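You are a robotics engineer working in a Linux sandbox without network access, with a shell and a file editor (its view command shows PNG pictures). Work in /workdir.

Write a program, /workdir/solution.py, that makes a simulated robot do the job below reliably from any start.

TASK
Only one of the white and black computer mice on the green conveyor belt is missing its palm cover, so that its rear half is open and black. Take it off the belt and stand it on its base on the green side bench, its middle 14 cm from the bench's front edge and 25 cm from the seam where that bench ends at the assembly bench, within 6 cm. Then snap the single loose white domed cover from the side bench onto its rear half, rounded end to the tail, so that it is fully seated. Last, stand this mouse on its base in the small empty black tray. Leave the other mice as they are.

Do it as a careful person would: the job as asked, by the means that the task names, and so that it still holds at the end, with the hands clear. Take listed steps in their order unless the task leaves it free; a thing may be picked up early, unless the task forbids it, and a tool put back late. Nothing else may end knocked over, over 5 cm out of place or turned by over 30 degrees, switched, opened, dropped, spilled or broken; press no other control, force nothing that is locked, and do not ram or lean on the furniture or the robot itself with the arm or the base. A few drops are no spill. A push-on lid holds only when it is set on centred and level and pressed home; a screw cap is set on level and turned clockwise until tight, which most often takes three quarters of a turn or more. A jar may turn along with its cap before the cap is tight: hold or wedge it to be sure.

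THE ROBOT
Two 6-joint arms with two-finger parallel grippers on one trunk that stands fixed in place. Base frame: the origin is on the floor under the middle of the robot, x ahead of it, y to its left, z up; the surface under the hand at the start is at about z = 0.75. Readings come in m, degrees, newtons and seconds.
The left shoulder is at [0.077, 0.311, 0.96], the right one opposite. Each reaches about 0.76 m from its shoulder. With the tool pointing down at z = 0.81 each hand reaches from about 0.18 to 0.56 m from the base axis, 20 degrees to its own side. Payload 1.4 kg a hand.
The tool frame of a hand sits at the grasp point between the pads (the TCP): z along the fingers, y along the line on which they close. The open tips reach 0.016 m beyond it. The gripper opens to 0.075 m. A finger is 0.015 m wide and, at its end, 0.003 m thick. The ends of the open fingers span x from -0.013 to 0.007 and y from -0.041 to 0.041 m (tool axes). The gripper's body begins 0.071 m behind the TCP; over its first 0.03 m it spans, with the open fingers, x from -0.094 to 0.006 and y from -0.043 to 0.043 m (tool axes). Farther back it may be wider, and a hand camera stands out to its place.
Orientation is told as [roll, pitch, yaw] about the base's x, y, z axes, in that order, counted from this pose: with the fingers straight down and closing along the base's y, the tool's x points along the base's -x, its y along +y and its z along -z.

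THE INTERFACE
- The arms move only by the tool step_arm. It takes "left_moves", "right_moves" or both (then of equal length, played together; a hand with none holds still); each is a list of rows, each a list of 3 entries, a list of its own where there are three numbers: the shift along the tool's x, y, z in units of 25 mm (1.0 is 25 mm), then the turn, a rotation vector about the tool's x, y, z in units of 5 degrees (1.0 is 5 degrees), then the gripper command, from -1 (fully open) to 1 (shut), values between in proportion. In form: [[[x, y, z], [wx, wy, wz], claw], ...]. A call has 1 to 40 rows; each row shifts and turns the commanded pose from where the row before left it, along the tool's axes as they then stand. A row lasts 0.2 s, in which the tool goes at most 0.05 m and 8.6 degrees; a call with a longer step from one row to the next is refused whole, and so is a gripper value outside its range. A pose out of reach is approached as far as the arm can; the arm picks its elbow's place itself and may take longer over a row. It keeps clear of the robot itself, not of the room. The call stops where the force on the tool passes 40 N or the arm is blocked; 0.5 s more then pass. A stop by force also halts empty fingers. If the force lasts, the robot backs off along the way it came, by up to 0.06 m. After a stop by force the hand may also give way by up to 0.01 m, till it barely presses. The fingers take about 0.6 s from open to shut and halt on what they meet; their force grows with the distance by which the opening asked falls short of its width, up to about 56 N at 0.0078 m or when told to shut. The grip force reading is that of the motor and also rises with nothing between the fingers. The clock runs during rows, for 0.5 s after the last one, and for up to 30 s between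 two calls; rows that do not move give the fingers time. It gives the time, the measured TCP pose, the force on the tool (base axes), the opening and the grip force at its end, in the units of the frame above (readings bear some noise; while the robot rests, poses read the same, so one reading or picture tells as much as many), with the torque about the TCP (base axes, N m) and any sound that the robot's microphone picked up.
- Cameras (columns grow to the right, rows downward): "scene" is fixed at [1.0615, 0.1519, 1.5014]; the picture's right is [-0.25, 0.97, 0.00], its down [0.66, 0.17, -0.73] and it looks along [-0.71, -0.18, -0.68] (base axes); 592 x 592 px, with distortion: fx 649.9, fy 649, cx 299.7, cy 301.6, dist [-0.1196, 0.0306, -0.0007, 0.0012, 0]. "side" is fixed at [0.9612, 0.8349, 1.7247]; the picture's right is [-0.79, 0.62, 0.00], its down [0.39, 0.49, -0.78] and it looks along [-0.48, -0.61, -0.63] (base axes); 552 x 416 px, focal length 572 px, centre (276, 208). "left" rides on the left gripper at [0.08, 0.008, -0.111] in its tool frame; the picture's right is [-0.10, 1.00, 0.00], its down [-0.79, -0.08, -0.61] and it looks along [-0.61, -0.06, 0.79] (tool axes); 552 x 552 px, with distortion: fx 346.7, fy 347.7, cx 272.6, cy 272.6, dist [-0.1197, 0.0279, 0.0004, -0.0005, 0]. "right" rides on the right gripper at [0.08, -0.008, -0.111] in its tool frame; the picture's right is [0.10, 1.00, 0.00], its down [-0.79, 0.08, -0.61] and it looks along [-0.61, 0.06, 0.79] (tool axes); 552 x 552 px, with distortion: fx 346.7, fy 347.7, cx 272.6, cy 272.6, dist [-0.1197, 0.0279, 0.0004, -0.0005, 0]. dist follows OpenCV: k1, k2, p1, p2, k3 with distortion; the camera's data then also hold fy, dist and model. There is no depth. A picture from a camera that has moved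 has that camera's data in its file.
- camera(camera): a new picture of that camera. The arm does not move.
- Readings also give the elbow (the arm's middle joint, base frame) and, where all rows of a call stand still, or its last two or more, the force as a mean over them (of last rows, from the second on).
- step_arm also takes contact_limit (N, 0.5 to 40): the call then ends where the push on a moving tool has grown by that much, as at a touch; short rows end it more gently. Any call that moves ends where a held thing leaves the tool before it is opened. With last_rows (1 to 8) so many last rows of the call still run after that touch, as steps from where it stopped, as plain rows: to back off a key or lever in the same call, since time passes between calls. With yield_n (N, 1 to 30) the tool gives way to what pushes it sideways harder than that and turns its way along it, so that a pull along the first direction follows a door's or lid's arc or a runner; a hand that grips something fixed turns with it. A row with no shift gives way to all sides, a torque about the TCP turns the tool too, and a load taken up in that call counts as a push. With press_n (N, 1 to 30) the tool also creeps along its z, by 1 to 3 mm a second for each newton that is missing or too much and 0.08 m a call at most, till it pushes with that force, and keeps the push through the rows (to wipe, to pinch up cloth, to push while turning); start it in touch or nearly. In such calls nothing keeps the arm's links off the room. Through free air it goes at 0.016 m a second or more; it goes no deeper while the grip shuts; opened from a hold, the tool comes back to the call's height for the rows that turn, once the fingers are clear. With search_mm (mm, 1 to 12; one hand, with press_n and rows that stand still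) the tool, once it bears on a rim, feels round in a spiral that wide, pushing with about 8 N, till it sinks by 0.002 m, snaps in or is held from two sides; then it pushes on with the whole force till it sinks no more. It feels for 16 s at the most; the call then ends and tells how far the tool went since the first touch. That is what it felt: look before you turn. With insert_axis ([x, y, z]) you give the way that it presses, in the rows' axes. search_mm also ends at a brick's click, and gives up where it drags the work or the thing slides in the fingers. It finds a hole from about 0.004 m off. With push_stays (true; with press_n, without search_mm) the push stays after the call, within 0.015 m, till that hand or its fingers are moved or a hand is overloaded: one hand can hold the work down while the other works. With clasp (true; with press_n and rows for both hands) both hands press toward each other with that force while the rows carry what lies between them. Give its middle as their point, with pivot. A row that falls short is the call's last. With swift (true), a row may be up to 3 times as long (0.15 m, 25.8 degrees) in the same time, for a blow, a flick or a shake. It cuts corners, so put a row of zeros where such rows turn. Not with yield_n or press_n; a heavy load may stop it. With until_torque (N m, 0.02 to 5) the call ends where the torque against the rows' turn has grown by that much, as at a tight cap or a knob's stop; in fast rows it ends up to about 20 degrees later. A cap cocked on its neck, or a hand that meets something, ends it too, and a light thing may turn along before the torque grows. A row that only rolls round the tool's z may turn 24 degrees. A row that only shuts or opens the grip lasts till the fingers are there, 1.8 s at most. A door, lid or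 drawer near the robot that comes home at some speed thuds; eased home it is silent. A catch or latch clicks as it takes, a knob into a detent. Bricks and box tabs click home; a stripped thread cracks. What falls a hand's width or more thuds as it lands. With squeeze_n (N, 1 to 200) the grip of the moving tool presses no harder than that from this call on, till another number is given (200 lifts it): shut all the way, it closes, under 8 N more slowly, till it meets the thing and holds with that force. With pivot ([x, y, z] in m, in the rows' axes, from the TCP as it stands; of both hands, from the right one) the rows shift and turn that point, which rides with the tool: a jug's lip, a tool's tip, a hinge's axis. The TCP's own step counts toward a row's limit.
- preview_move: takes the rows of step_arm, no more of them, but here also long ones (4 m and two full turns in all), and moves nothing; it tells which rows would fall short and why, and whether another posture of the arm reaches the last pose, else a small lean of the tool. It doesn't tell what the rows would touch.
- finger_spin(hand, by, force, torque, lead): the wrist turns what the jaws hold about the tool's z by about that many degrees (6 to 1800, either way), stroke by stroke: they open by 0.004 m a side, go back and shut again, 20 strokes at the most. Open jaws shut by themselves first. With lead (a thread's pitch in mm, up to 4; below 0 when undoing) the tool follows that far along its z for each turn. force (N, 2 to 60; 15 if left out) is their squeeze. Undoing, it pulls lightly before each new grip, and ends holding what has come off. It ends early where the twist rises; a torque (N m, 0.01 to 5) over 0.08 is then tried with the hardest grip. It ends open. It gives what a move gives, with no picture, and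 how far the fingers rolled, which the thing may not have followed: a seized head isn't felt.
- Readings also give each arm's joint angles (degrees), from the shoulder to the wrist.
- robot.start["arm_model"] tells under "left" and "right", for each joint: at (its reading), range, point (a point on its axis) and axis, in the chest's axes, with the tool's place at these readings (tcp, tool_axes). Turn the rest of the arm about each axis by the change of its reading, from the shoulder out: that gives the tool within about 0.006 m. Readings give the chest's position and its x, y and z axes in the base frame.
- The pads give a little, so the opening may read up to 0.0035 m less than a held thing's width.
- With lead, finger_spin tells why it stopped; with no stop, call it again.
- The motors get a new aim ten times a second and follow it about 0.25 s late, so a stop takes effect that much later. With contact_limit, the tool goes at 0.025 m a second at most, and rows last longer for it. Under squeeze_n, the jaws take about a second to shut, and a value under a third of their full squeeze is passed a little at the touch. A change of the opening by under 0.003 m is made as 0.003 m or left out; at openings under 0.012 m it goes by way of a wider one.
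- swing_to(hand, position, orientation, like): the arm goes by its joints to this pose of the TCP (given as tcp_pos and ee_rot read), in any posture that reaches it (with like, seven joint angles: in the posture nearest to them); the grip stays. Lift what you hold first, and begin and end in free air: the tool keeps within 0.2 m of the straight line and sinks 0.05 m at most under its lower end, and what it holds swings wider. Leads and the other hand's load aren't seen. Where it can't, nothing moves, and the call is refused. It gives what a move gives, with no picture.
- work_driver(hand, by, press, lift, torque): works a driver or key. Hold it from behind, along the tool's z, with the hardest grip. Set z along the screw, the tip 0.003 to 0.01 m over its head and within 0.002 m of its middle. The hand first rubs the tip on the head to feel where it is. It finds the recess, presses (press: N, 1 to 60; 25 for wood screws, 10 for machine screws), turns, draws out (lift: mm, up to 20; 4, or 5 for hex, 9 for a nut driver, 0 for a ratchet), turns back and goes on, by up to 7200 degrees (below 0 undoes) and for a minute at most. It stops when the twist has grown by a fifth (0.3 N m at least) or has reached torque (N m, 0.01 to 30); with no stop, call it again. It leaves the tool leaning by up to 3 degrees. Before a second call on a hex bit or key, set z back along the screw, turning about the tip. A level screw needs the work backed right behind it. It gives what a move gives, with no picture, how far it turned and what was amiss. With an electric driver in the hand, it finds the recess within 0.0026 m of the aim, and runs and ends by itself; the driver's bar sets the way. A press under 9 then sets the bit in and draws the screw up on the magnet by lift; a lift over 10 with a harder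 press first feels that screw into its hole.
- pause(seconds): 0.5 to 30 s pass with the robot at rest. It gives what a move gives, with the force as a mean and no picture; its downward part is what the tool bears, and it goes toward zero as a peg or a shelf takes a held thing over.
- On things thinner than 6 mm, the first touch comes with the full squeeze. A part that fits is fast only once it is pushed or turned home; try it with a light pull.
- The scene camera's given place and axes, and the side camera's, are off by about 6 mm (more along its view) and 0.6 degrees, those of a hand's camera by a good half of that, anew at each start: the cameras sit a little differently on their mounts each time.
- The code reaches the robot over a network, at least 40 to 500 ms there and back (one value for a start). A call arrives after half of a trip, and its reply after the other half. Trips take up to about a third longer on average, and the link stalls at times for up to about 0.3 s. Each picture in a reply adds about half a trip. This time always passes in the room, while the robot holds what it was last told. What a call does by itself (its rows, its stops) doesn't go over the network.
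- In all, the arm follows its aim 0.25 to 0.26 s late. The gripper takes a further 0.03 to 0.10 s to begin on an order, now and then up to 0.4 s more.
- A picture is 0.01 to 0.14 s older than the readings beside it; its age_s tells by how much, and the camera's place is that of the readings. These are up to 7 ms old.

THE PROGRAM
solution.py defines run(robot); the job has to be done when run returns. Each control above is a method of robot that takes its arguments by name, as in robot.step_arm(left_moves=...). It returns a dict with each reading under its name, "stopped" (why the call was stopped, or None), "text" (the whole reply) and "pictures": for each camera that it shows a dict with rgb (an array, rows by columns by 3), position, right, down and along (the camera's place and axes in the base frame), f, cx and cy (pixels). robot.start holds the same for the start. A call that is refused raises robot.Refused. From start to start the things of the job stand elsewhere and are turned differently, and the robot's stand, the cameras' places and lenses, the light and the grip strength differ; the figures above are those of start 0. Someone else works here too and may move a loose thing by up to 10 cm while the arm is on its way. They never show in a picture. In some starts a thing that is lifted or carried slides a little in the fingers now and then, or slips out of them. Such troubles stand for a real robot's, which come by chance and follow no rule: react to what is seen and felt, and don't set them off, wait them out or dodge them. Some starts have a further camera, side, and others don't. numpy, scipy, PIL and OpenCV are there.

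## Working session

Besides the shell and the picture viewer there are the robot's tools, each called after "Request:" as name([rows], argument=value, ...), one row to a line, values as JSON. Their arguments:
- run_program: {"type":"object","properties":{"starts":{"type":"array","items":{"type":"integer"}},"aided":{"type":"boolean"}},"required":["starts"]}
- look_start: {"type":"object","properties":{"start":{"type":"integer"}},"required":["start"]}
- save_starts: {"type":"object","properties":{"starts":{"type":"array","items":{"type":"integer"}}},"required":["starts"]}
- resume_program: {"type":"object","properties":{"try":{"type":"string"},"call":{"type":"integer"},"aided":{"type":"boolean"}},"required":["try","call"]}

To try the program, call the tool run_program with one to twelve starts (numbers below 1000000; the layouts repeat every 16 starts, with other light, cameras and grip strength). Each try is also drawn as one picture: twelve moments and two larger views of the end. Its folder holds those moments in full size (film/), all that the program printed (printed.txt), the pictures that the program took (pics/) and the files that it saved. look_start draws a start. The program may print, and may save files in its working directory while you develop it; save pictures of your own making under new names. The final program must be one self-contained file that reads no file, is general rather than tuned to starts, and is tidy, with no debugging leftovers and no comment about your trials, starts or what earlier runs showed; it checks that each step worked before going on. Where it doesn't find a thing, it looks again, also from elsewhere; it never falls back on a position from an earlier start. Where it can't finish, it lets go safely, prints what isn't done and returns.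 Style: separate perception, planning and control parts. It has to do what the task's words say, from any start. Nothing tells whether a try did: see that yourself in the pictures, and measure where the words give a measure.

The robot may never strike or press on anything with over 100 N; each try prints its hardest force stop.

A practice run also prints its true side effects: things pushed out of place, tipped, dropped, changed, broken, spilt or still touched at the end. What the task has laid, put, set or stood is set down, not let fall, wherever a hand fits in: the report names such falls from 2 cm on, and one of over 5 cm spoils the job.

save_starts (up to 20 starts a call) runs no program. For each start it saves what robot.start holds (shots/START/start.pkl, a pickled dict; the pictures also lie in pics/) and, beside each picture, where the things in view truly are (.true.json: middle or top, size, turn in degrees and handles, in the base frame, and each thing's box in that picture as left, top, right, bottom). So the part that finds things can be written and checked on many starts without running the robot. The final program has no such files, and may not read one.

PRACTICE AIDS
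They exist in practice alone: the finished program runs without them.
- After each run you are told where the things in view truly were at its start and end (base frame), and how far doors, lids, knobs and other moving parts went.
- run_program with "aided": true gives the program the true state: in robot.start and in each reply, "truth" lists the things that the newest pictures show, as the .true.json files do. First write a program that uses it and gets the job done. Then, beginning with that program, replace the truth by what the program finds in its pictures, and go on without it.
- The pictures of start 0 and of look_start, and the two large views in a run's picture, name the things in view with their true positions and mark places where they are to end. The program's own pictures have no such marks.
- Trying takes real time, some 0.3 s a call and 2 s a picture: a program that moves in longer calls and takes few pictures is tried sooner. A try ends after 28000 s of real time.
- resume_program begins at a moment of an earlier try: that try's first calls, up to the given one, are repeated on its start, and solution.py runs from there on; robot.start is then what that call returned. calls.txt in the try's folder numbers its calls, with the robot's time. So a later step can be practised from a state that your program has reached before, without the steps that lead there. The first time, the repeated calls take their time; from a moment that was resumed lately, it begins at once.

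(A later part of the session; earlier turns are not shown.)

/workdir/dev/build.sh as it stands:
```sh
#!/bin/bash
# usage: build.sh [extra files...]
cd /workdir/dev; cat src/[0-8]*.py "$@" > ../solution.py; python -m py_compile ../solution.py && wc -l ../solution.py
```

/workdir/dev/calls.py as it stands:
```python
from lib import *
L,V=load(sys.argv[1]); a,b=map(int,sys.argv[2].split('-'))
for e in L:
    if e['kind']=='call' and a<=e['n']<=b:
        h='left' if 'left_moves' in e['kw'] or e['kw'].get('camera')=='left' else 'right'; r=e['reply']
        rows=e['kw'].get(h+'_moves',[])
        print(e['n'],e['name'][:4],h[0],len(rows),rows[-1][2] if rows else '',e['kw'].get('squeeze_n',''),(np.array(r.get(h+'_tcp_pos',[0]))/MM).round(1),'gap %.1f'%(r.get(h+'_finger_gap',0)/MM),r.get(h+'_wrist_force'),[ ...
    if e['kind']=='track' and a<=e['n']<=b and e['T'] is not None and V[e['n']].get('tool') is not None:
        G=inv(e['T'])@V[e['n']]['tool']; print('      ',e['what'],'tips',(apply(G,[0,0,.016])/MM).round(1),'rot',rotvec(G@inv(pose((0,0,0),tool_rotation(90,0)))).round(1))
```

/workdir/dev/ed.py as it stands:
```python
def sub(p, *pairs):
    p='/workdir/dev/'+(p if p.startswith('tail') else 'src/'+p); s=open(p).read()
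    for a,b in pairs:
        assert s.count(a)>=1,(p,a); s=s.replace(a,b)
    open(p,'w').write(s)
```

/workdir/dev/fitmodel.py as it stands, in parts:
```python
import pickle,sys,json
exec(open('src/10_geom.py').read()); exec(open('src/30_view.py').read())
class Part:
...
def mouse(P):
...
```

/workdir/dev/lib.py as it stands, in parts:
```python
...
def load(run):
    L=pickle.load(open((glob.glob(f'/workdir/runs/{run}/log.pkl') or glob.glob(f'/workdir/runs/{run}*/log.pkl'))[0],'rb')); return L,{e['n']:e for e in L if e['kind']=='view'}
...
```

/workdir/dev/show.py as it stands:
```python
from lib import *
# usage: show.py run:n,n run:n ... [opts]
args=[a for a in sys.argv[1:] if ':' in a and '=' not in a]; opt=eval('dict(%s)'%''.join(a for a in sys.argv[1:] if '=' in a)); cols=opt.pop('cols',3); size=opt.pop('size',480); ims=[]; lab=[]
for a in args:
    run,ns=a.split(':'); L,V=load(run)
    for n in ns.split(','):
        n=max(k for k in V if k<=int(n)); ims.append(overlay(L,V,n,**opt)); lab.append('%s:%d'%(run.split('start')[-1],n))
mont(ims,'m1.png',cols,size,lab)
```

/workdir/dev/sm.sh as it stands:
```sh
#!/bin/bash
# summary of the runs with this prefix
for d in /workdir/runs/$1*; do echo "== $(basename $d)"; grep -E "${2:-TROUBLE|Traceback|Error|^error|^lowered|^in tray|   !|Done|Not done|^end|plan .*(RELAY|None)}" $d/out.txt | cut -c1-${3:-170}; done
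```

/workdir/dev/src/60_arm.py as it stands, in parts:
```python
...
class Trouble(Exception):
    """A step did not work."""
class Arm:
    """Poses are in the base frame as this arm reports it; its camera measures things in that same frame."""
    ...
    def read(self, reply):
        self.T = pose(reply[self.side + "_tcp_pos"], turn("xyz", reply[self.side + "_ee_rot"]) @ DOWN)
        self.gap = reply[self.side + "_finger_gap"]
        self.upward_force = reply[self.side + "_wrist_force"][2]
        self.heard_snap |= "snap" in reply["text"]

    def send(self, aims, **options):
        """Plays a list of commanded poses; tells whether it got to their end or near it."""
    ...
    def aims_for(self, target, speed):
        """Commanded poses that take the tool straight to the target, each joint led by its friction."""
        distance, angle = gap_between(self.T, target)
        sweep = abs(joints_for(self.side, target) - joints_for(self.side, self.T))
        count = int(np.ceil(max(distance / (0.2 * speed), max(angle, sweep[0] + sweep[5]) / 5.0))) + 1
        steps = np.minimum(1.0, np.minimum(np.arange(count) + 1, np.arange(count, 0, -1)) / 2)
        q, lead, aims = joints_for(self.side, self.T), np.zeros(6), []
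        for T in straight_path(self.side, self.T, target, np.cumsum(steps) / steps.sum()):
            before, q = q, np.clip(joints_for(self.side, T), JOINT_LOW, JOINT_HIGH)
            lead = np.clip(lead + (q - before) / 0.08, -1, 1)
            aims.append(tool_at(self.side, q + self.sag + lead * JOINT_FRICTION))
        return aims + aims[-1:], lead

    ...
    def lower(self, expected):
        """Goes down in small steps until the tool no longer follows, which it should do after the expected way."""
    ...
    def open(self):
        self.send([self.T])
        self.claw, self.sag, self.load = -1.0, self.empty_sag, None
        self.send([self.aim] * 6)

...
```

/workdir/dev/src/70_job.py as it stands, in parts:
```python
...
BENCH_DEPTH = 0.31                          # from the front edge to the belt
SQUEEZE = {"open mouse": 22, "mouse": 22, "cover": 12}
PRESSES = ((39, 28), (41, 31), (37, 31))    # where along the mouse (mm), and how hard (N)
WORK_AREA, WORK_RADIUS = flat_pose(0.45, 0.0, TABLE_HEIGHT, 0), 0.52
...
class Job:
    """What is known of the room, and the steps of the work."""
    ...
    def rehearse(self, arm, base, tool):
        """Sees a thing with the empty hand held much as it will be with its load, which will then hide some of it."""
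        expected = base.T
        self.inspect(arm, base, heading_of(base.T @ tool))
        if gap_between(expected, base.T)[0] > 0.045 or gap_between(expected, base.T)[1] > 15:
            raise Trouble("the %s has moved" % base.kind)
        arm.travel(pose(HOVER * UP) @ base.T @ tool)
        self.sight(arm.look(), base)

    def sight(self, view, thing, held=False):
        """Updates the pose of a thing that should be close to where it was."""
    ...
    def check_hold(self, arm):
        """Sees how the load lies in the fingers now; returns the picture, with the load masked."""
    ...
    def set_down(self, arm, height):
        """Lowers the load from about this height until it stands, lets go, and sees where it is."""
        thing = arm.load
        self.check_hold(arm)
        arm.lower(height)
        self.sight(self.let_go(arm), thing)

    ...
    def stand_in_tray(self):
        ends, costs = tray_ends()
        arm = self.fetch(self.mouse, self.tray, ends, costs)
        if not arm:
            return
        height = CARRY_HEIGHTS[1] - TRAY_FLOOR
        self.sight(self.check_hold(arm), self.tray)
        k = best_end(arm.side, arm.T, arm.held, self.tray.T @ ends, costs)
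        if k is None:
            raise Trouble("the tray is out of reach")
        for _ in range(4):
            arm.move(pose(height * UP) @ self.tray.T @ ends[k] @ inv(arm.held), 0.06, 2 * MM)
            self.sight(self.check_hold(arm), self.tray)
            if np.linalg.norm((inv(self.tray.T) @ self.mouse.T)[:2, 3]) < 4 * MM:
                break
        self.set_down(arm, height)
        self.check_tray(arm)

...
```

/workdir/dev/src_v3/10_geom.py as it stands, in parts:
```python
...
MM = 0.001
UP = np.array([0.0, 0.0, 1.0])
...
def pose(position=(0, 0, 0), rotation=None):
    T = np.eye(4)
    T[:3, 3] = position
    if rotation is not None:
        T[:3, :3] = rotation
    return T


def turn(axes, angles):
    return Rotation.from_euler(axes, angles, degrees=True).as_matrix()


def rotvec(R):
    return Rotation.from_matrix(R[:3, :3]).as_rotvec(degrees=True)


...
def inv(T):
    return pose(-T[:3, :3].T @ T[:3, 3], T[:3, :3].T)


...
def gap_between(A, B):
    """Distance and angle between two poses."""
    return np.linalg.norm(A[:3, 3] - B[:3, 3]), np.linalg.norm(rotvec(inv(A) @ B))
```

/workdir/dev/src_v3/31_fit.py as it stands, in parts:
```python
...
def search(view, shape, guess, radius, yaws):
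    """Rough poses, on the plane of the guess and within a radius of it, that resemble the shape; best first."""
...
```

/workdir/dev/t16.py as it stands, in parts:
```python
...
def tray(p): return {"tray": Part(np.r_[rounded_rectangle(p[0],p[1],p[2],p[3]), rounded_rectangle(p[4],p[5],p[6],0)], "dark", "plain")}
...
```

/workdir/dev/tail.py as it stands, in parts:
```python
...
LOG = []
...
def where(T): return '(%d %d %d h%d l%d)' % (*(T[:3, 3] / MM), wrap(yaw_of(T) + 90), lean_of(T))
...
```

Request:
run_program(starts=[1005,30])

```text
start 1005: the program ran to its end; ended at 600 s after 553 calls; force stops 0; side effects: none; picture: runs/024_start1005/film.png
truly, at the start (base frame, m): loose-covered mouse middle [0.686, 0.186, 0.772], turned -125.0 degrees; side bench top [0.34, 0.08, 0.75], turned -90.0 degrees; black tray top [0.356, -0.279, 0.754], turned 98.0 degrees; bag of light guides middle [0.355, 0.5, 0.798], turned -90.0 degrees; white palm cover middle [0.34, -0.07, 0.762], turned -90.0 degrees; black parts tray middle [0.356, -0.279, 0.76], turned 98.0 degrees; left mouse button middle [0.554, 0.639, 0.78], turned to -0.0 degrees (shut 0.0, open 1.0); scroll wheel middle [0.55, 0.659, 0.777], turned to -0.0 degrees (shut 0.0, open 360.0); frosted light guide middle [0.515, -0.215, 0.757], turned -81.0 degrees; yellow speed button middle [0.574, 0.653, 0.787], slid to -0.0 (shut 0.0, open 0.001); right mouse button middle [0.562, 0.674, 0.78], turned to -0.0 degrees (shut 0.0, open 1.0); frosted light guide middle [0.53, -0.238, 0.759], turned 0.0 degrees; finished mouse middle [0.584, 0.65, 0.772], turned -104.0 degrees; frosted light guide middle [0.543, -0.225, 0.752], turned -157.0 degrees; frosted light guide middle [0.545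, -0.239, 0.758], turned -134.0 degrees; frosted light guide middle [0.548, -0.251, 0.76], turned -110.0 degrees
truly, at the end (base frame, m): loose-covered mouse middle [0.308, 0.116, 0.769], turned -178.0 degrees; side bench top [0.34, 0.08, 0.75], turned -90.0 degrees; black tray top [0.356, -0.279, 0.754], turned 98.0 degrees; scroll wheel middle [0.306, 0.151, 0.774], turned to -0.0 degrees (shut 0.0, open 360.0); right mouse button middle [0.325, 0.144, 0.777], turned to -0.0 degrees (shut 0.0, open 1.0); left mouse button middle [0.289, 0.142, 0.777], turned to -0.0 degrees (shut 0.0, open 1.0); yellow speed button middle [0.307, 0.126, 0.784], slid to -0.0 (shut 0.0, open 0.001); yellow thumb button middle [0.277, 0.128, 0.772], slid to -0.0 (shut 0.0, open 0.001); frosted light guide middle [0.308, 0.106, 0.778], turned -178.0 degrees; white palm cover middle [0.34, -0.07, 0.762], turned -90.0 degrees; black parts tray middle [0.356, -0.279, 0.76], turned 98.0 degrees; left mouse button middle [0.574, 0.282, 0.78], turned to -0.0 degrees (shut 0.0, open 1.0); scroll wheel middle [0.566, 0.3, 0.777], turned to -0.0 degrees (shut 0.0, open 360.0); scroll wheel middle [0.555, -0.004, 0.777], turned to -0.0 degrees (shut 0.0, open 360.0); right mouse button middle [0.568, 0.011, 0.78], turned to -0.0 degrees (shut 0.0, open 1.0); right mouse button middle [0.574, 0.318, 0.78], turned to -0.0 degrees (shut 0.0, open 1.0)
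truly, parts that move: left mouse button turns from 0 (shut) to 1 (open) degrees: -0 at the start, -0 to -0 on the way, -0 at the end; scroll wheel turns from 0 (shut) to 360 (open) degrees: -0 at the start, -0 to -0 on the way, -0 at the end; yellow speed button slides from 0 (shut) to 1 (open) mm: -0 at the start, -0 to -0 on the way, -0 at the end; right mouse button turns from 0 (shut) to 1 (open) degrees: -0 at the start, -0 to -0 on the way, -0 at the end; yellow thumb button slides from 0 (shut) to 1 (open) mm: -0 at the start, -0 to -0 on the way, -0 at the end; left mouse button turns from 0 (shut) to 1 (open) degrees: -0 at the start, -0 to -0 on the way, -0 at the end; scroll wheel turns from 0 (shut) to 360 (open) degrees: -0 at the start, -0 to -0 on the way, -0 at the end; right mouse button turns from 0 (shut) to 1 (open) degrees: -0 at the start, -0 to -0 on the way, -0 at the end
end 553 t=600

start 30: the program ran to its end; ended at 69 s after 28 calls; force stops 0; side effects: none; picture: runs/024_start30/film.png
truly, at the start (base frame, m): loose-covered mouse middle [0.714, 0.155, 0.772], turned -119.0 degrees; side bench top [0.34, 0.08, 0.75], turned -90.0 degrees; black tray top [0.38, -0.287, 0.754], turned -72.0 degrees; white palm cover middle [0.34, -0.07, 0.762], turned -90.0 degrees; black parts tray middle [0.38, -0.287, 0.76], turned -72.0 degrees; frosted light guide middle [0.515, -0.215, 0.757], turned -81.0 degrees; frosted light guide middle [0.53, -0.238, 0.759], turned 0.0 degrees; frosted light guide middle [0.543, -0.225, 0.752], turned -157.0 degrees; frosted light guide middle [0.545, -0.239, 0.758], turned -134.0 degrees; frosted light guide middle [0.548, -0.251, 0.76], turned -110.0 degrees; frosted light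 guide middle [0.555, -0.264, 0.77], turned -180.0 degrees; frosted light guide middle [0.556, -0.268, 0.761], turned -111.0 degrees; frosted light guide middle [0.57, -0.252, 0.767], turned 52.0 degrees; left mouse button middle [0.558, -0.024, 0.78], turned to -0.0 degrees (shut 0.0, open 1.0); frosted light guide middle [0.562, -0.274, 0.754], turned -131.0 degrees; yellow thumb button middle [0.568, -0.04, 0.775], slid to -0.0 (shut 0.0, open 0.001)
truly, at the end (base frame, m): loose-covered mouse middle [0.67, 0.15, 0.772], turned -118.0 degrees; side bench top [0.34, 0.08, 0.75], turned -90.0 degrees; black tray top [0.38, -0.287, 0.754], turned -72.0 degrees; scroll wheel middle [0.64, 0.166, 0.777], turned to -0.0 degrees (shut 0.0, open 360.0); left mouse button middle [0.638, 0.146, 0.78], turned to -0.0 degrees (shut 0.0, open 1.0); right mouse button middle [0.655, 0.178, 0.78], turned to -0.0 degrees (shut 0.0, open 1.0); yellow thumb button middle [0.644, 0.129, 0.775], slid to -0.0 (shut 0.0, open 0.001); yellow speed button middle [0.662, 0.154, 0.787], slid to -0.0 (shut 0.0, open 0.001); frosted light guide middle [0.679, 0.145, 0.781], turned -118.0 degrees; yellow thumb button middle [0.588, 0.269, 0.775], slid to -0.0 (shut 0.0, open 0.001); left mouse button middle [0.574, 0.282, 0.78], turned to -0.0 degrees (shut 0.0, open 1.0); yellow speed button middle [0.591, 0.3, 0.787], slid to -0.0 (shut 0.0, open 0.001); frosted light guide middle [0.611, 0.3, 0.781], turned -90.0 degrees; finished mouse middle [0.601, 0.3, 0.772], turned -90.0 degrees; scroll wheel middle [0.566, 0.3, 0.777], turned to -0.0 degrees (shut 0.0, open 360.0); white palm cover middle [0.639, 0.3, 0.777], turned -90.0 degrees
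truly, parts that move: left mouse button turns from 0 (shut) to 1 (open) degrees: -0 at the start, -0 to -0 on the way, -0 at the end; yellow thumb button slides from 0 (shut) to 1 (open) mm: -0 at the start, -0 to -0 on the way, -0 at the end; left mouse button turns from 0 (shut) to 1 (open) degrees: -0 at the start, -0 to -0 on the way, -0 at the end; left mouse button turns from 0 (shut) to 1 (open) degrees: -0 at the start, -0 to -0 on the way, -0 at the end; right mouse button turns from 0 (shut) to 1 (open) degrees: -0 at the start, -0 to -0 on the way, -0 at the end; scroll wheel turns from 0 (shut) to 360 (open) degrees: -0 at the start, -0 to -0 on the way, -0 at the end; right mouse button turns from 0 (shut) to 1 (open) degrees: -0 at the start, -0 to -0 on the way, -0 at the end; left mouse button turns from 0 (shut) to 1 (open) degrees: -0 at the start, -0 to -0 on the way, -0 at the end
Traceback (most recent call last):
end 28 t=68
```

```bash
cd /workdir/dev; ./sm.sh 024 'EXP' 170; ./build.sh tail.py
```

```text
== 024_start1005
EXP 24 32 tips [  0.1 -41.3   5.6] rot [-0.1  0.1  0.8] clicks [] F 5.7
EXP 32 32 tips [  0.  -39.    5.6] rot [-0.2 -0.2 -0.1] clicks [] F 5.4
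EXP 40 32 tips [  0.1 -34.4   6.5] rot [ 0.2 -0.1 -0. ] clicks [] F 5.9
EXP 44 32 tips [  0.2 -32.9   7.4] rot [ 0.1  0.1 -0.2] clicks [('down', 1)] F 8.0
EXP 47 32 tips [  0.4 -32.4   7.7] rot [ 0.3 -0.2 -0.1] clicks [] F 4.5
EXP 24 48 tips [ -0.2 -40.5   5.7] rot [-0.2 -0.1 -0.2] clicks [] F 3.3
EXP 32 48 tips [  0.1 -39.1   8.6] rot [-0.1  0.1  1.8] clicks [] F 4.5
EXP 40 48 tips [  0.2 -34.4   6.4] rot [-0.   0.1  0.4] clicks [] F 4.8
EXP 44 48 tips [  0.1 -33.1   6.8] rot [ 0.2 -0.   0.2] clicks [] F 5.8
EXP 47 48 tips [  0.1 -34.5   8.2] rot [-0.1  0.3  0.4] clicks [] F 5.2
EXP 24 32 tips [  0.  -41.8   7. ] rot [-0.2  0.4  1.2] clicks [] F 4.5
EXP 32 32 tips [  0.1 -37.9   6.4] rot [-0.4 -0.2  0. ] clicks [] F 5.7
EXP 40 32 tips [  0.2 -34.    8.3] rot [ 0.1  0.1 -0.1] clicks [] F 4.9
EXP 44 32 tips [  0.  -34.2   8.8] rot [0.1 0.1 0.8] clicks [] F 4.5
EXP 47 32 tips [  0.4 -33.7   7.6] rot [ 0.   0.1 -0.6] clicks [] F 6.0
EXP 24 48 tips [  0.1 -41.2   6.4] rot [-0.2  0.   1. ] clicks [] F 5.9
EXP 32 48 tips [ -0.1 -38.    6.5] rot [-0.3  0.2 -0.2] clicks [] F 6.1
EXP 40 48 tips [ -0.1 -34.7   7.1] rot [-0.3 -0.4  0.1] clicks [] F 6.9
EXP 44 48 tips [  0.2 -34.4   8. ] rot [ 0.1 -0.   0.6] clicks [] F 4.5
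EXP 47 48 tips [  0.2 -34.2   8.1] rot [0.1 0.1 0.6] clicks [] F 7.7
== 024_start30
1514 ../solution.py
```

```bash
cd /workdir/dev; export OMP_NUM_THREADS=1 OPENBLAS_NUM_THREADS=1; cat ../runs/024_start30/out.txt | cut -c1-180; python calls.py 024_start30 8-28 | cut -c1-140; python show.py 024_start30:13,15,17,20,22,28
```

```text
# 0 t=0 survey
    ? 3 mouse 0.52 ['(592 305 749 h0 l0)', '(580 -6 749 h-14 l0)'] 4.6s
    ? 3 open mouse 0.52 ['(706 161 749 h-29 l0)'] 5.1s
    ? 3 tray 0.52 ['(373 -278 747 h17 l0)'] 1.9s
    ? 3 cover 0.52 ['(336 -62 749 h0 l0)', '(626 311 749 h-1 l0)', '(612 -14 749 h-15 l0)'] 2.9s
# 3 t=11 stand_on_bench
  plan 3 open mouse (706 161 749 h-29 l0) left y-36 h89 t36 -> (346 94 750 h-82 l0) z22  room 16
    ? 6 open mouse 0.045 ['(715 150 759 h-30 l0)'] 0.2s
    ? 6 mouse 0.045 [] 0.2s
    ? 9 mouse 0.045 ['(601 299 756 h0 l1)'] 0.5s
  plan 9 open mouse (715 150 759 h-30 l0) left y-35 h89 t40 -> (346 94 750 h-90 l0) z22  room 23
      . 13 open mouse ['0.93/255', '0.93/255'] [-0.7 -1.3  1.2 -0.4  0.  -0.3]
      . 17 open mouse ['0.89/257', '0.89/257'] [-2.7 -1.7 -0.2  0.3 -0.2  0.2]
      . 22 open mouse ['0.91/235', '0.91/235'] [ 0.1 -1.5 -0.7 -0.2  0.1 -0.1]
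      . 24 open mouse ['0.90/201', '0.90/201'] [-0.  -0.   0.1 -0.1 -0.2  0. ]
      . 27 open mouse ['0.89/206', '0.89/206', '0.88/207'] [-0.  -0.   0.5  0.   0.   0. ]
   ! 28 step_arm ['stopped in row 5 (left hand): the held thing left the tool; the commanded pose is now the measured one']
   TROUBLE 28 the left arm was stopped ['stand_on_bench', 'fetch', 'move']
Traceback (most recent call last):
  File "solution.py", line 1510, in run
    try: _run(SPY)
         ~~~~^^^^^
  File "solution.py", line 1517, in _run
    job = Job(robot); job.survey(); job.stand_on_bench(); arm = job.arms[job.working]
                                    ~~~~~~~~~~~~~~~~~~^^
  File "solution.py", line 1485, in g
    try: return f(self, *a, **k)
                ~^^^^^^^^^^^^^^^
  File "solution.py", line 1307, in stand_on_bench
    arm = self.fetch(self.mouse, goal, *bench_ends(goal.T, self.cover.T, self.tray.T))
  File "solution.py", line 1268, in fetch
    arm.move(carried_over(rest, carry.end, table + carry.height) @ inv(arm.held), 0.1)
    ~~~~~~~~^^^^^^^^^^^^^^^^^^^^^^^^^^^^^^^^^^^^^^^^^^^^^^^^^^^^^^^^^^^^^^^^^^^^^^^^^^
  File "solution.py", line 944, in move
    raise Trouble("the %s arm was stopped" % self.side)
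<run_path>.Trouble: the left arm was stopped
end 28 t=68
8 step l 3 -1.0  [531.9 340.1 875.7] gap 75.1 [-6.2, -1.2, -0.4] []
9 came l 0   [0.] gap 0.0 None []
10 step l 9 -1.0  [676.5 172.4 838.2] gap 75.1 [2.7, 0.0, 1.8] []
11 step l 3 -1.0  [674.2 175.  829. ] gap 75.1 [4.2, -0.5, 0.7] []
12 step l 3 -1.0  [675.1 172.7 830.4] gap 75.1 [5.6, -0.1, 0.8] []
13 came l 0   [0.] gap 0.0 None []
       open mouse tips [  1.7 -33.3  58. ] rot [40.4  0.1  0.1]
14 step l 6 -1.0  [675.6 175.4 798.3] gap 75.1 [-0.1, -0.1, 2.1] []
15 step l 3 -1.0  [675.7 172.8 794.5] gap 75.1 [-16.8, 2.3, 1.8] []
16 step l 3 -1.0  [675.5 175.5 793.8] gap 75.1 [6.4, -1.7, 0.0] []
17 came l 0   [0.] gap 0.0 None []
       open mouse tips [  1.8 -33.1  21.7] rot [39.5  0.2 -0.1]
18 step l 4 -1.0  [676.3 177.1 783.6] gap 75.1 [0.0, -1.2, 1.5] []
19 step l 3 -1.0  [673.3 178.4 775.2] gap 75.1 [2.7, -1.0, 1.0] []
20 step l 3 -1.0  [674.1 177.3 779.1] gap 75.1 [-3.4, 0.0, -1.8] []
21 step l 3 -1.0  [674.7 178.3 778.8] gap 75.1 [-1.9, 0.2, -0.1] []
22 came l 0   [0.] gap 0.0 None []
       open mouse tips [ -0.2 -33.9   7.3] rot [40.2  0.   0.1]
23 step l 6 1.0 22 [674.7 178.4 778.8] gap 60.3 [-1.1, -1.0, -0.1] []
24 came l 0   [0.] gap 0.0 None []
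       open mouse tips [ -0.2 -33.9   7.3] rot [40.3  0.2  0.1]
25 step l 5 1.0  [668.3 179.3 789.9] gap 60.3 [2.6, -1.1, -3.2] []
26 step l 4 1.0  [672.4 178.3 799.4] gap 60.3 [-3.5, 1.4, -2.5] []
27 came l 0   [0.] gap 0.0 None []
       open mouse tips [ -0.2 -33.9   6.8] rot [40.3  0.2  0. ]
28 step l 19 1.0  [589.4 168.6 797. ] gap 33.7 [2.1, -0.7, -1.3] ['stopped in row 5 (left hand): the held thing left the tool; the commanded
```

View /workdir/dev/m1.png

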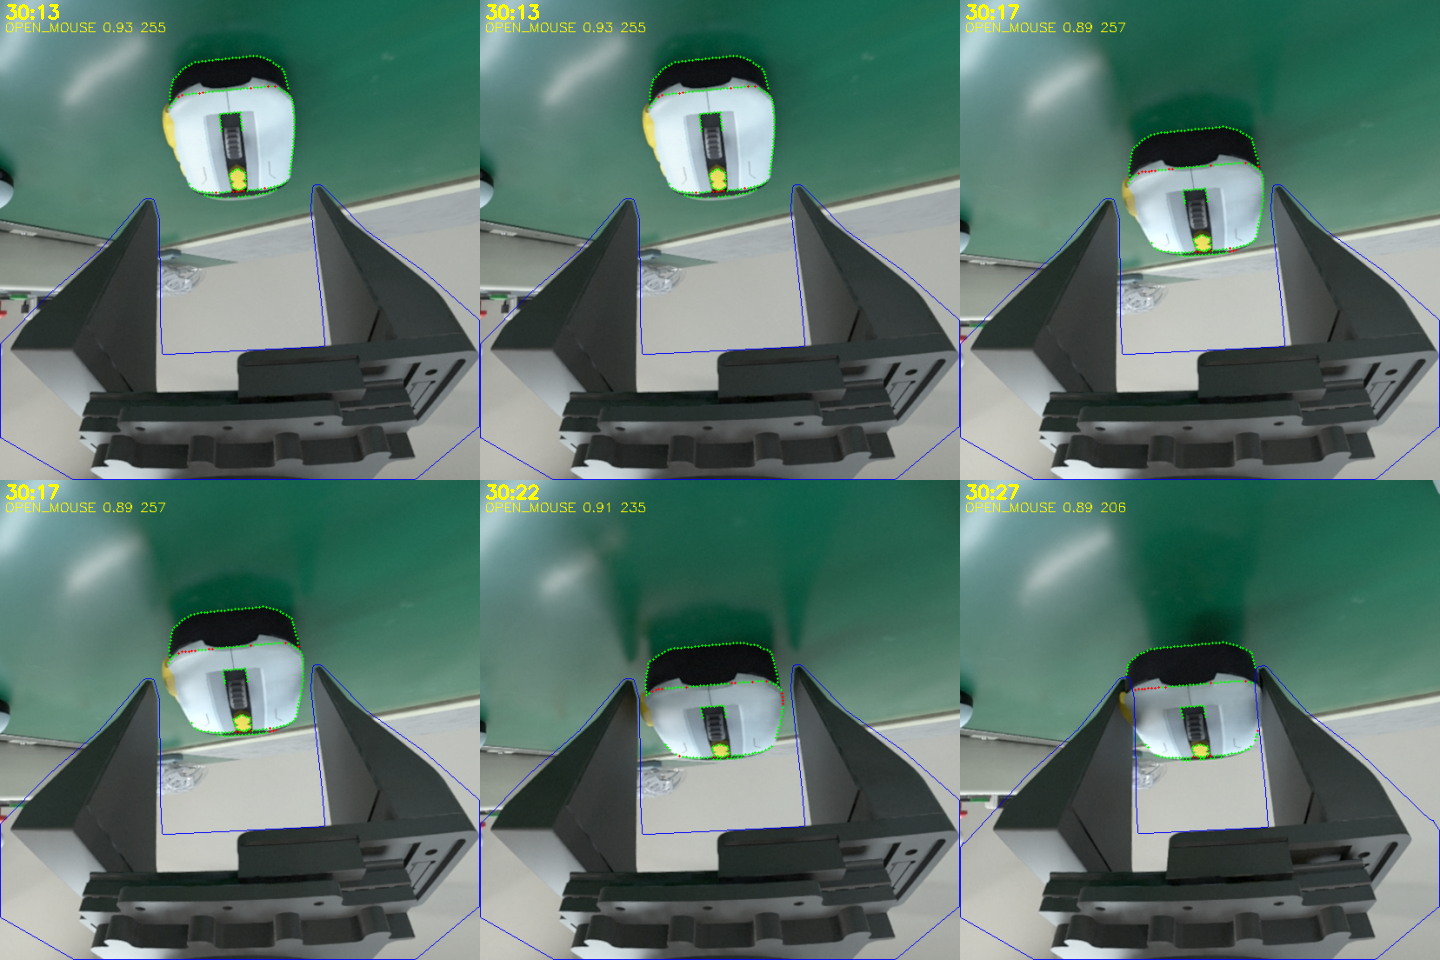

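```bash
cd /workdir; grep -H "left the tool" runs/*/out.txt | cut -c1-140; echo; grep -HE "^    \? .* 0.14 " runs/*/out.txt | cut -c1-140; echo; grep -H TROUBLE runs/01[7-9]*/out.txt runs/02*/out.txt | cut -c1-170; ls runs | wc -l
```

```text
runs/022_start70071/out.txt:   ! 23 step_arm ['stopped in row 5 (left hand): the held thing left the tool; the commanded pose is now the mea
runs/024_start30/out.txt:   ! 28 step_arm ['stopped in row 5 (left hand): the held thing left the tool; the commanded pose is now the measur

runs/016_start1/out.txt:    ? 6 open mouse 0.14 ['(520 218 753 h-62 l3)'] 2.3s
runs/016_start1/out.txt:    ? 37 cover 0.14 ['(296 -4 743 h0 l1)'] 1.6s
runs/016_start1/out.txt:    ? 99 mouse 0.14 ['(294 123 755 h-34 l1)'] 2.9s
runs/017_start0/out.txt:    ? 7 open mouse 0.14 ['(588 173 757 h154 l2)'] 3.6s
runs/017_start0/out.txt:    ? 44 cover 0.14 ['(341 -61 745 h1 l1)'] 1.7s
runs/017_start10/out.txt:    ? 7 open mouse 0.14 ['(692 187 751 h-4 l1)'] 4.0s
runs/017_start10/out.txt:    ? 46 cover 0.14 ['(392 30 745 h-1 l1)'] 1.8s
runs/017_start10/out.txt:    ? 92 mouse 0.14 ['(390 185 750 h0 l1)'] 3.0s
runs/017_start10/out.txt:    ? 112 tray 0.14 [] 0.9s
runs/017_start10/out.txt:    ? 142 mouse 0.14 ['(395 28 752 h-71 l1)'] 3.1s
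runs/017_start14/out.txt:    ? 6 open mouse 0.14 ['(716 152 760 h-29 l1)'] 4.6s
runs/017_start14/out.txt:    ? 33 open mouse 0.14 ['(362 92 751 h-9 l1)'] 3.7s
runs/017_start14/out.txt:    ? 63 cover 0.14 ['(338 -79 744 h0 l1)'] 1.9s
runs/017_start14/out.txt:    ? 116 mouse 0.14 ['(346 110 758 h-11 l2)'] 3.5s
runs/017_start15/out.txt:    ? 7 open mouse 0.14 ['(652 183 762 h-42 l3)'] 4.2s
runs/017_start15/out.txt:    ? 26 open mouse 0.14 ['(655 185 761 h-42 l3)'] 4.5s
runs/017_start15/out.txt:    ? 70 cover 0.14 ['(340 -40 748 h-1 l2)'] 1.8s
runs/017_start2/out.txt:    ? 6 open mouse 0.14 ['(611 210 758 h-146 l2)'] 4.3s
runs/017_start2/out.txt:    ? 39 cover 0.14 ['(342 -27 745 h3 l0)'] 2.1s
runs/017_start2/out.txt:    ? 53 open mouse 0.14 ['(327 147 752 h-135 l0)'] 2.3s
runs/017_start2/out.txt:    ? 87 mouse 0.14 ['(330 129 746 h-138 l3)'] 3.3s
runs/017_start5/out.txt:    ? 6 open mouse 0.14 [] 3.7s
runs/017_start5/out.txt:    ? 12 open mouse 0.14 [] 3.4s
runs/017_start5/out.txt:    ? 18 open mouse 0.14 ['(640 131 757 h-61 l0)'] 3.6s
runs/017_start5/out.txt:    ? 48 cover 0.14 ['(343 -82 749 h3 l1)'] 1.7s
runs/017_start5/out.txt:    ? 98 mouse 0.14 ['(328 122 757 h-42 l5)'] 3.2s
runs/017_start6/out.txt:    ? 6 open mouse 0.14 ['(698 193 762 h167 l2)'] 3.8s
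runs/017_start6/out.txt:    ? 45 open mouse 0.14 ['(392 133 752 h-128 l2)'] 3.4s
runs/017_start6/out.txt:    ? 75 cover 0.14 ['(392 -32 744 h0 l1)'] 1.6s
runs/017_start6/out.txt:    ? 131 mouse 0.14 ['(373 135 748 h-123 l2)'] 2.5s
runs/017_start6/out.txt:    ? 149 tray 0.14 [] 1.7s
runs/017_start6/out.txt:    ? 177 mouse 0.14 ['(333 -55 749 h-165 l3)'] 2.6s
runs/017_start8/out.txt:    ? 7 open mouse 0.14 ['(688 178 747 h-26 l2)'] 4.1s
runs/017_start8/out.txt:    ? 42 cover 0.14 ['(339 -63 744 h0 l2)'] 2.0s
runs/017_start8/out.txt:    ? 91 mouse 0.14 ['(343 112 759 h-23 l3)'] 2.9s
runs/020_start16/out.txt:    ? 119 tray 0.14 ['(296 -237 748 h119 l0)'] 0.9s
runs/020_start16/out.txt:    ? 168 tray 0.14 ['(293 -233 748 h119 l0)'] 0.7s
runs/020_start31/out.txt:    ? 98 open mouse 0.14 [] 1.2s
runs/021_start31/out.txt:    ? 104 mouse 0.14 ['(318 174 763 h-94 l4)'] 2.4s

runs/017_start0/out.txt:   TROUBLE 379 the cover is not where it was ['press_cover', 'cover_error', 'sight']
runs/017_start10/out.txt:   TROUBLE 112 the tray is not where it was ['stand_in_tray', 'sight']
runs/017_start14/out.txt:   TROUBLE 23 the left arm was stopped ['stand_on_bench', 'fetch', 'move']
runs/017_start15/out.txt:   TROUBLE 18 the open mouse is not where it was ['stand_on_bench', 'fetch', 'pick', 'descend', 'sight']
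runs/017_start5/out.txt:   TROUBLE 6 the open mouse is not where it was ['stand_on_bench', 'fetch', 'inspect']
runs/017_start5/out.txt:   TROUBLE 12 the open mouse is not where it was ['stand_on_bench', 'fetch', 'inspect']
runs/017_start6/out.txt:   TROUBLE 37 the open mouse is not where it was ['stand_on_bench', 'set_down', 'sight']
runs/017_start6/out.txt:   TROUBLE 149 the tray is not where it was ['stand_in_tray', 'sight']
runs/020_start16/out.txt:   TROUBLE 121 the tray is not where it was ['stand_in_tray', 'sight']
runs/020_start16/out.txt:   TROUBLE 170 the tray is not where it was ['stand_in_tray', 'sight']
runs/020_start17/out.txt:   TROUBLE 117 the tray is not where it was ['stand_in_tray', 'sight']
runs/020_start17/out.txt:   TROUBLE 163 the tray is not where it was ['stand_in_tray', 'sight']
runs/020_start17/out.txt:   TROUBLE 212 the tray is not where it was ['stand_in_tray', 'sight']
runs/020_start17/out.txt:   TROUBLE 258 the tray is not where it was ['stand_in_tray', 'sight']
runs/020_start17/out.txt:   TROUBLE 307 the tray is not where it was ['stand_in_tray', 'sight']
runs/020_start17/out.txt:   TROUBLE 354 the tray is not where it was ['stand_in_tray', 'sight']
runs/020_start17/out.txt:   TROUBLE 400 the tray is not where it was ['stand_in_tray', 'sight']
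runs/020_start17/out.txt:   TROUBLE 447 the tray is not where it was ['stand_in_tray', 'sight']
runs/020_start17/out.txt:   TROUBLE 492 the tray is not where it was ['stand_in_tray', 'sight']
runs/020_start17/out.txt:   TROUBLE 538 the tray is not where it was ['stand_in_tray', 'sight']
runs/020_start30/out.txt:   TROUBLE 104 no hand can take the mouse ['stand_in_tray', 'fetch']
runs/020_start30/out.txt:   TROUBLE 121 no hand can take the mouse ['stand_in_tray', 'fetch']
runs/020_start30/out.txt:   TROUBLE 141 no hand can take the mouse ['stand_in_tray', 'fetch']
runs/020_start30/out.txt:   TROUBLE 161 no hand can take the mouse ['stand_in_tray', 'fetch']
runs/020_start30/out.txt:   TROUBLE 181 no hand can take the mouse ['stand_in_tray', 'fetch']
runs/020_start30/out.txt:   TROUBLE 201 no hand can take the mouse ['stand_in_tray', 'fetch']
runs/020_start30/out.txt:   TROUBLE 221 no hand can take the mouse ['stand_in_tray', 'fetch']
runs/020_start30/out.txt:   TROUBLE 241 no hand can take the mouse ['stand_in_tray', 'fetch']
runs/020_start30/out.txt:   TROUBLE 261 no hand can take the mouse ['stand_in_tray', 'fetch']
runs/020_start30/out.txt:   TROUBLE 281 no hand can take the mouse ['stand_in_tray', 'fetch']
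runs/020_start31/out.txt:   TROUBLE 98 the open mouse is not where it was ['bring_cover', 'sight']
runs/022_start70071/out.txt:   TROUBLE 23 the left arm was stopped ['stand_on_bench', 'fetch', 'pick', 'move']
runs/024_start30/out.txt:   TROUBLE 28 the left arm was stopped ['stand_on_bench', 'fetch', 'move']
60
```

```bash
cd /workdir/dev; export OMP_NUM_THREADS=1 OPENBLAS_NUM_THREADS=1; grep -E "plan|!|TROUBLE" ../runs/017_start14/out.txt | head -5 | cut -c1-200; tail -n +1 ../runs/017_start14/calls.txt | sed -n 19,25p | cut -c1-250; python - <<'E'
import pickle
L=pickle.load(open('/workdir/runs/017_start14/log.pkl','rb'))
for e in L:
    if e['kind']=='call' and 22<=e['n']<=23: print(e['reply']['text'][:500])
E
grep -E "plan|!|TROUBLE" ../runs/022_start70071/out.txt | head -7 | cut -c1-200; python calls.py 022_start70071 18-26 | cut -c1-200; sed -n 8,16p ../runs/023_start30/out.txt | cut -c1-150
```

```text
  plan 3 open mouse (712 159 750 h-29 l0) left y-36 h89 t36 -> (348 94 750 h-30 l0) z22  room 10
  plan 6 open mouse (716 152 760 h-29 l1) left y-34 h89 t42 -> (348 94 750 h-7 l0) z22  room 32
   ! 23 step_arm ["left hand out of reach, approached as far as the arm can: row 19 (row 19: the arm would meet the robot's body; short by 0.006 m and 0.0 degrees)"]
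   TROUBLE 23 the left arm was stopped ['stand_on_bench', 'fetch', 'move']
   ! 25 step_arm ["left hand out of reach, approached as far as the arm can: row 2 (row 2: the arm would meet the robot's body; short by 0.011 m and 3.0 degrees)"]
19 65.9 s step_arm
20 67.1 s step_arm
21 68.3 s step_arm
22 68.4 s camera
23 73.1 s step_arm
24 74.8 s step_arm
25 75.8 s step_arm
taken
t: 73.1
left_tcp_pos: [0.3195, 0.1021, 0.79]
left_ee_rot: [-0.9, -43.6, -8.4]
left_wrist_force: [2.3, -3.4, -0.6]
left_torque: [0.04, 0.06, -0.02]
left_finger_gap: 0.0603
left_grip_force: 20.4
left_joint angles: [45.9, 13.6, 0.0, 149.6, -20.8, 114.1, 28.8]
left_elbow: [0.1171, 0.2412, 1.2171]
left hand out of reach, approached as far as the arm can: row 19 (row 19: the arm would meet the robot's body; short by 0.006 m and 0.0 degrees)
right_tcp_pos: [0.28, -0.4618, 0.949]
right_ee_rot: [-0.5, 0.
  plan 3 open mouse (629 193 749 h-170 l0) left y20 h-89 t24 -> (350 90 750 h150 l0) z22  room 32
  plan 6 open mouse (627 192 756 h-171 l1) left y20 h-89 t24 -> (350 90 750 h150 l0) z22  room 37
   ! 23 step_arm ['stopped in row 5 (left hand): the held thing left the tool; the commanded pose is now the measured one']
   TROUBLE 23 the left arm was stopped ['stand_on_bench', 'fetch', 'pick', 'move']
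  plan 29 open mouse (627 194 749 h-170 l0) left y20 h-89 t24 -> (350 90 750 h150 l0) z22  room 33
  plan 32 open mouse (626 193 755 h-171 l1) left y20 h-89 t24 -> (350 90 750 h150 l0) z22  room 37
  plan 60 cover (347 -69 749 h0 l0) right y24 h89 t0 -> (316 109 763 h150 l9) z50  room 46
18 came l 0   [0.] gap 0.0 None []
       open mouse tips [ 0.3 17.8  8.5] rot [  -0.2  -37.3 -176. ]
19 step l 3 -1.0  [600.7 189.2 775.6] gap 75.0 [5.1, -0.4, -1.4] []
20 came l 0   [0.] gap 0.0 None []
       open mouse tips [ 0.8 19.4  6. ] rot [  -0.1  -37.1 -176. ]
21 step l 6 1.0 22 [599.6 189.4 774.3] gap 65.3 [7.6, -2.8, -0.7] []
22 came l 0   [0.] gap 0.0 None []
       open mouse tips [-0.2 20.5  4.3] rot [   0.1  -37.  -175.4]
23 step l 5 1.0  [600.6 189.1 806.1] gap 26.9 [-2.2, 0.3, 2.5] ['stopped in row 5 (left hand): the held thing left the tool; the commanded pose is now the measured one']
24 step l 1 1.0  [601.2 190.  807.4] gap 1.8 [9.0, -2.8, 1.6] []
25 step l 6 -1.0  [600.9 189.7 808.6] gap 74.6 [-1.5, 0.4, -0.8] []
26 step l 4 -1.0  [598.7 191.1 829. ] gap 74.6 [0.3, -0.5, -2.2] []
    ? 6 open mouse 0.045 ['(715 150 759 h-30 l1)'] 0.2s
    ? 6 mouse 0.045 [] 0.2s
    ? 9 mouse 0.045 ['(601 299 756 h0 l1)'] 0.5s
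  plan 9 open mouse (715 150 759 h-30 l1) left y-35 h89 t40 -> (346 94 750 h-90 l0) z22  room 24
      . 13 open mouse ['0.91/249', '0.91/249'] [-0.7 -2.   0.3 -0.5 -0.1 -0.3]
      . 16 open mouse ['0.88/256', '0.88/256'] [-2.  -1.7 -0.4  0.2 -0.2  0.1]
      . 18 open mouse ['0.89/244', '0.89/244'] [-0.5 -1.4 -0.3 -0.2  0.1 -0.1]
      . 20 open mouse ['0.88/189', '0.88/189'] [ 1.  -0.1  0.6 -0.1 -0.4  0.5]
      . 24 open mouse ['0.88/189', '0.88/189', '0.87/189'] [-0.1  0.  -0.2 -0.  -0.  -0. ]
```

```bash
cd /workdir/dev; export OMP_NUM_THREADS=1 OPENBLAS_NUM_THREADS=1; python - <<'E'
import glob,re
import numpy as np
for f in sorted(glob.glob('/workdir/runs/0[12]*/out.txt')):
    for l in open(f):
        m=re.match(r"\s+\. (\d+) ([a-z ]+) \[('.*?', '.*?', '.*?')\] (\[.*\]|None)",l)
        if m:
            if m[4]=='None': print(f.split('/')[3],l.strip()); continue
            d=np.array(m[4].strip('[]').split(),float)
            if abs(d).max()>1.8: print(f.split('/')[3],l.strip())
E
```

```text
017_start0 . 28 open mouse ['0.81/154', '0.81/154', '0.53/165'] [0.1 0.7 0.2 2.7 0.8 0.1]
017_start14 . 77 cover ['0.90/105', '0.87/106', '0.15/113'] [ 2.2  1.   1.  -0.9 -0.2  0.5]
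017_start15 . 57 open mouse ['0.29/411', '0.56/420', '0.21/410'] [-0.3  0.7 -0.7  3.2  0.5 -0.8]
017_start15 . 104 cover ['0.65/109', '0.65/110', '0.03/109'] [ 0.   5.4 -5.5 -2.8  0.4  0.6]
017_start15 . 110 cover ['0.68/108', '0.65/109', '0.06/109'] [-0.1 -2.9  2.8  2.1 -0.3 -0.6]
017_start6 . 24 open mouse ['0.66/104', '0.70/104', '0.51/108'] [-1.6 -1.  -2.5  1.6  1.5 -1.9]
017_start6 . 26 open mouse ['0.53/104', '0.71/108', '0.47/105'] [-2.5  4.   6.8 -3.9 -3.1 -5.7]
021_start12 . 26 open mouse ['0.92/363', '0.92/365', '0.18/390'] [-0.7  2.  -3.7  9.3  1.7 -0.1]
021_start32 . 21 open mouse ['0.93/169', '0.93/169', '0.65/175'] [0.1 0.5 0.2 3.  0.1 0.1]
021_start7 . 62 cover ['0.97/108', '0.98/108', '0.18/104'] [-0.7  0.9 -3.7  0.8  3.5 -0.5]
022_start123457 . 28 open mouse ['0.93/322', '0.93/322', '0.53/374'] [ 0.4  1.2 -0.8  4.8 -0.5  0.2]
022_start234570 . 121 mouse ['0.75/238', '0.75/238', '0.31/248'] [-0.1 -2.  -2.1 -3.2 -0.9 -0.2]
022_start3027 . 27 open mouse ['0.96/402', '0.96/402', '0.43/399'] [-0.1  1.2 -1.6  4.5 -0.6  0.1]
022_start3027 . 80 cover ['0.71/101', '0.72/104', '0.00/98'] [ 0.3 -0.8 -2.2  2.3  0.7  0. ]
022_start456796 . 132 mouse ['0.23/496', '0.74/486', '0.17/495'] [ 1.1  2.1 -3.5  8.7 -3.7  0.6]
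022_start80088 . 73 cover ['0.90/108', '0.90/108', '0.42/106'] [ 0.9 -0.1 -0.9  2.9  0.2 -0.6]
023_start1005 . 23 open mouse ['0.28/232', '0.90/231', '0.14/214'] [-0.7 -0.2 -7.8  1.2  1.   0. ]
024_start1005 . 46 open mouse ['0.83/204', '0.84/203', '0.45/211'] [ 0.3 -1.4 -2.1 -4.  -0.1  0.1]
```

```bash
cd /workdir/dev; export OMP_NUM_THREADS=1 OPENBLAS_NUM_THREADS=1; cp -r src src_v4; cat ed.py; python - <<'E'
from ed import sub
sub('70_job.py',
('SQUEEZE = {"open mouse": 22, "mouse": 22, "cover": 12}\n','SQUEEZE = {"open mouse": 45, "mouse": 45, "cover": 12}    # N; a mouse that creeps in the pads gets its buttons pressed\n'),
('''        thing = arm.load
        self.check_hold(arm)
        arm.lower(height)
''','''        thing, meant = arm.load, arm.T @ arm.held
        self.check_hold(arm)
        if not close(thing.T, meant, 4 * MM, 2):
            arm.move(meant @ inv(arm.held), 0.05)
        arm.lower(height)
'''),
('''        for _ in range(4):
            arm.move(pose(height * UP) @ self.tray.T @ ends[k] @ inv(arm.held), 0.06, 2 * MM)
            self.sight(self.check_hold(arm), self.tray)
            if np.linalg.norm((inv(self.tray.T) @ self.mouse.T)[:2, 3]) < 4 * MM:
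                break
''','''        above = pose(height * UP) @ ends[k]
        for _ in range(4):
            arm.move(self.tray.T @ above @ inv(arm.held), 0.06, 2 * MM)
            self.sight(self.check_hold(arm), self.tray)
            if close(self.mouse.T, self.tray.T @ above, 5 * MM, 3):
                break
'''),
('''        if gap_between(expected, base.T)[0] > 0.045 or gap_between(expected, base.T)[1] > 15:
''','''        if not close(expected, base.T, 0.045, 15):
'''))
sub('10_geom.py',('''np.linalg.norm(rotvec(inv(A) @ B))
''','''np.linalg.norm(rotvec(inv(A) @ B))


def close(A, B, distance, angle):
    apart, turned = gap_between(A, B)
    return apart < distance and turned < angle
'''))
sub('60_arm.py',('''            distance, angle = gap_between(self.T, target)
            if distance < within and angle < 0.4 + 300 * within:
''','''            if close(self.T, target, within, 0.4 + 300 * within):
'''))
E
cat > fault.py <<'E'

# ---- fault injection (development only)
import re as _re
_m = _re.search(r'start(\d+)', os.getcwd()); START = int(_m[1]) if _m else None
FAULT = None
def _pick_fault(robot):
    return FAULTS.get(START)
_move = Arm.move
def move(self, target, *a, **k):
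    global FAULT
    if FAULT and FAULT[0] == 'drop' and self.load is not None and self.load.kind == FAULT[1] and gap_between(self.T, target)[0] > (0.06 if FAULT[2] > 0 else 0.015):
        f = FAULT[2] or 1; FAULT = None
        aims, _ = self.aims_for(target, a[0] if a else .1); k = max(1, min(int(f * len(aims)), len(aims) - 1))
        rows, last = [], self.aim
        for i, aim in enumerate(aims[:k + 2][:40]):
            step, last = inv(last) @ aim, aim
            rows.append([(step[:3, 3] / 0.025).tolist(), (rotvec(step) / 5).tolist(), 1.0 if i < k else -1.0])
        self.read(self.robot.step_arm(**{self.side + '_moves': rows})); self.aim = self.T
        print('FAULT dropped', self.load.kind, where(self.T @ self.held))
        self.send([self.aim] * 2); raise Trouble('injected drop')
    return _move(self, target, *a, **k)
Arm.move = move
_holds = Arm.holds
def _shift(T, d): return pose(T[:3, 3] + [d[0] * MM, d[1] * MM, 0], turn('z', d[2]) @ T[:3, :3])
def _after(name):
    f = getattr(Job, name)
    def g(self, *a, **k):
        global FAULT
        r = f(self, *a, **k)
        if FAULT and FAULT[0] == 'move' and FAULT[1] == name:
            t = getattr(self, FAULT[2])
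            if name == 'survey' or t in a:
                if FAULT[4]: FAULT = (*FAULT[:4], FAULT[4] - 1)
                else: t.T = _shift(t.T, FAULT[3]); print('FAULT moved', t.kind, where(t.T)); FAULT = None
        return r
    setattr(Job, name, g)
for _n in ('survey', 'inspect', 'rehearse'): _after(_n)
_recover = Job.recover
def recover(self):
    if LOG and 'injected' in getattr(self, '_why', 'injected'):
        for arm in self.arms.values():
            if arm.load is not None and arm.gap > 0.0685: arm.gap = 0
    return _recover(self)
_run0 = _run
def _run(robot):
    global FAULT
    FAULT = _pick_fault(robot); print('FAULT', os.getcwd(), FAULT)
    _run0(robot)
E
python - <<'E'
s=open('/workdir/dev/fault.py').read()
s=s.replace("self.send([self.aim] * 2); raise Trouble('injected drop')","self.claw = -1.0; self.send([self.aim] * 2); self.claw = 1.0; self.gap = 0.0; raise Trouble('injected drop')")
a=s.index('_recover = '); b=s.index('_run0 = '); s=s[:a]+s[b:]
open('/workdir/dev/fault.py','w').write(s)
E
cat > faults.py <<'E'
FAULTS = {0: ('drop', 'cover', .5), 1: ('drop', 'cover', .9)}
E
./build.sh tail.py fault.py faults.py
```

```text
def sub(p, *pairs):
    p='/workdir/dev/'+(p if p.startswith('tail') else 'src/'+p); s=open(p).read()
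    for a,b in pairs:
        assert s.count(a)>=1,(p,a); s=s.replace(a,b)
    open(p,'w').write(s)
1564 ../solution.py
```

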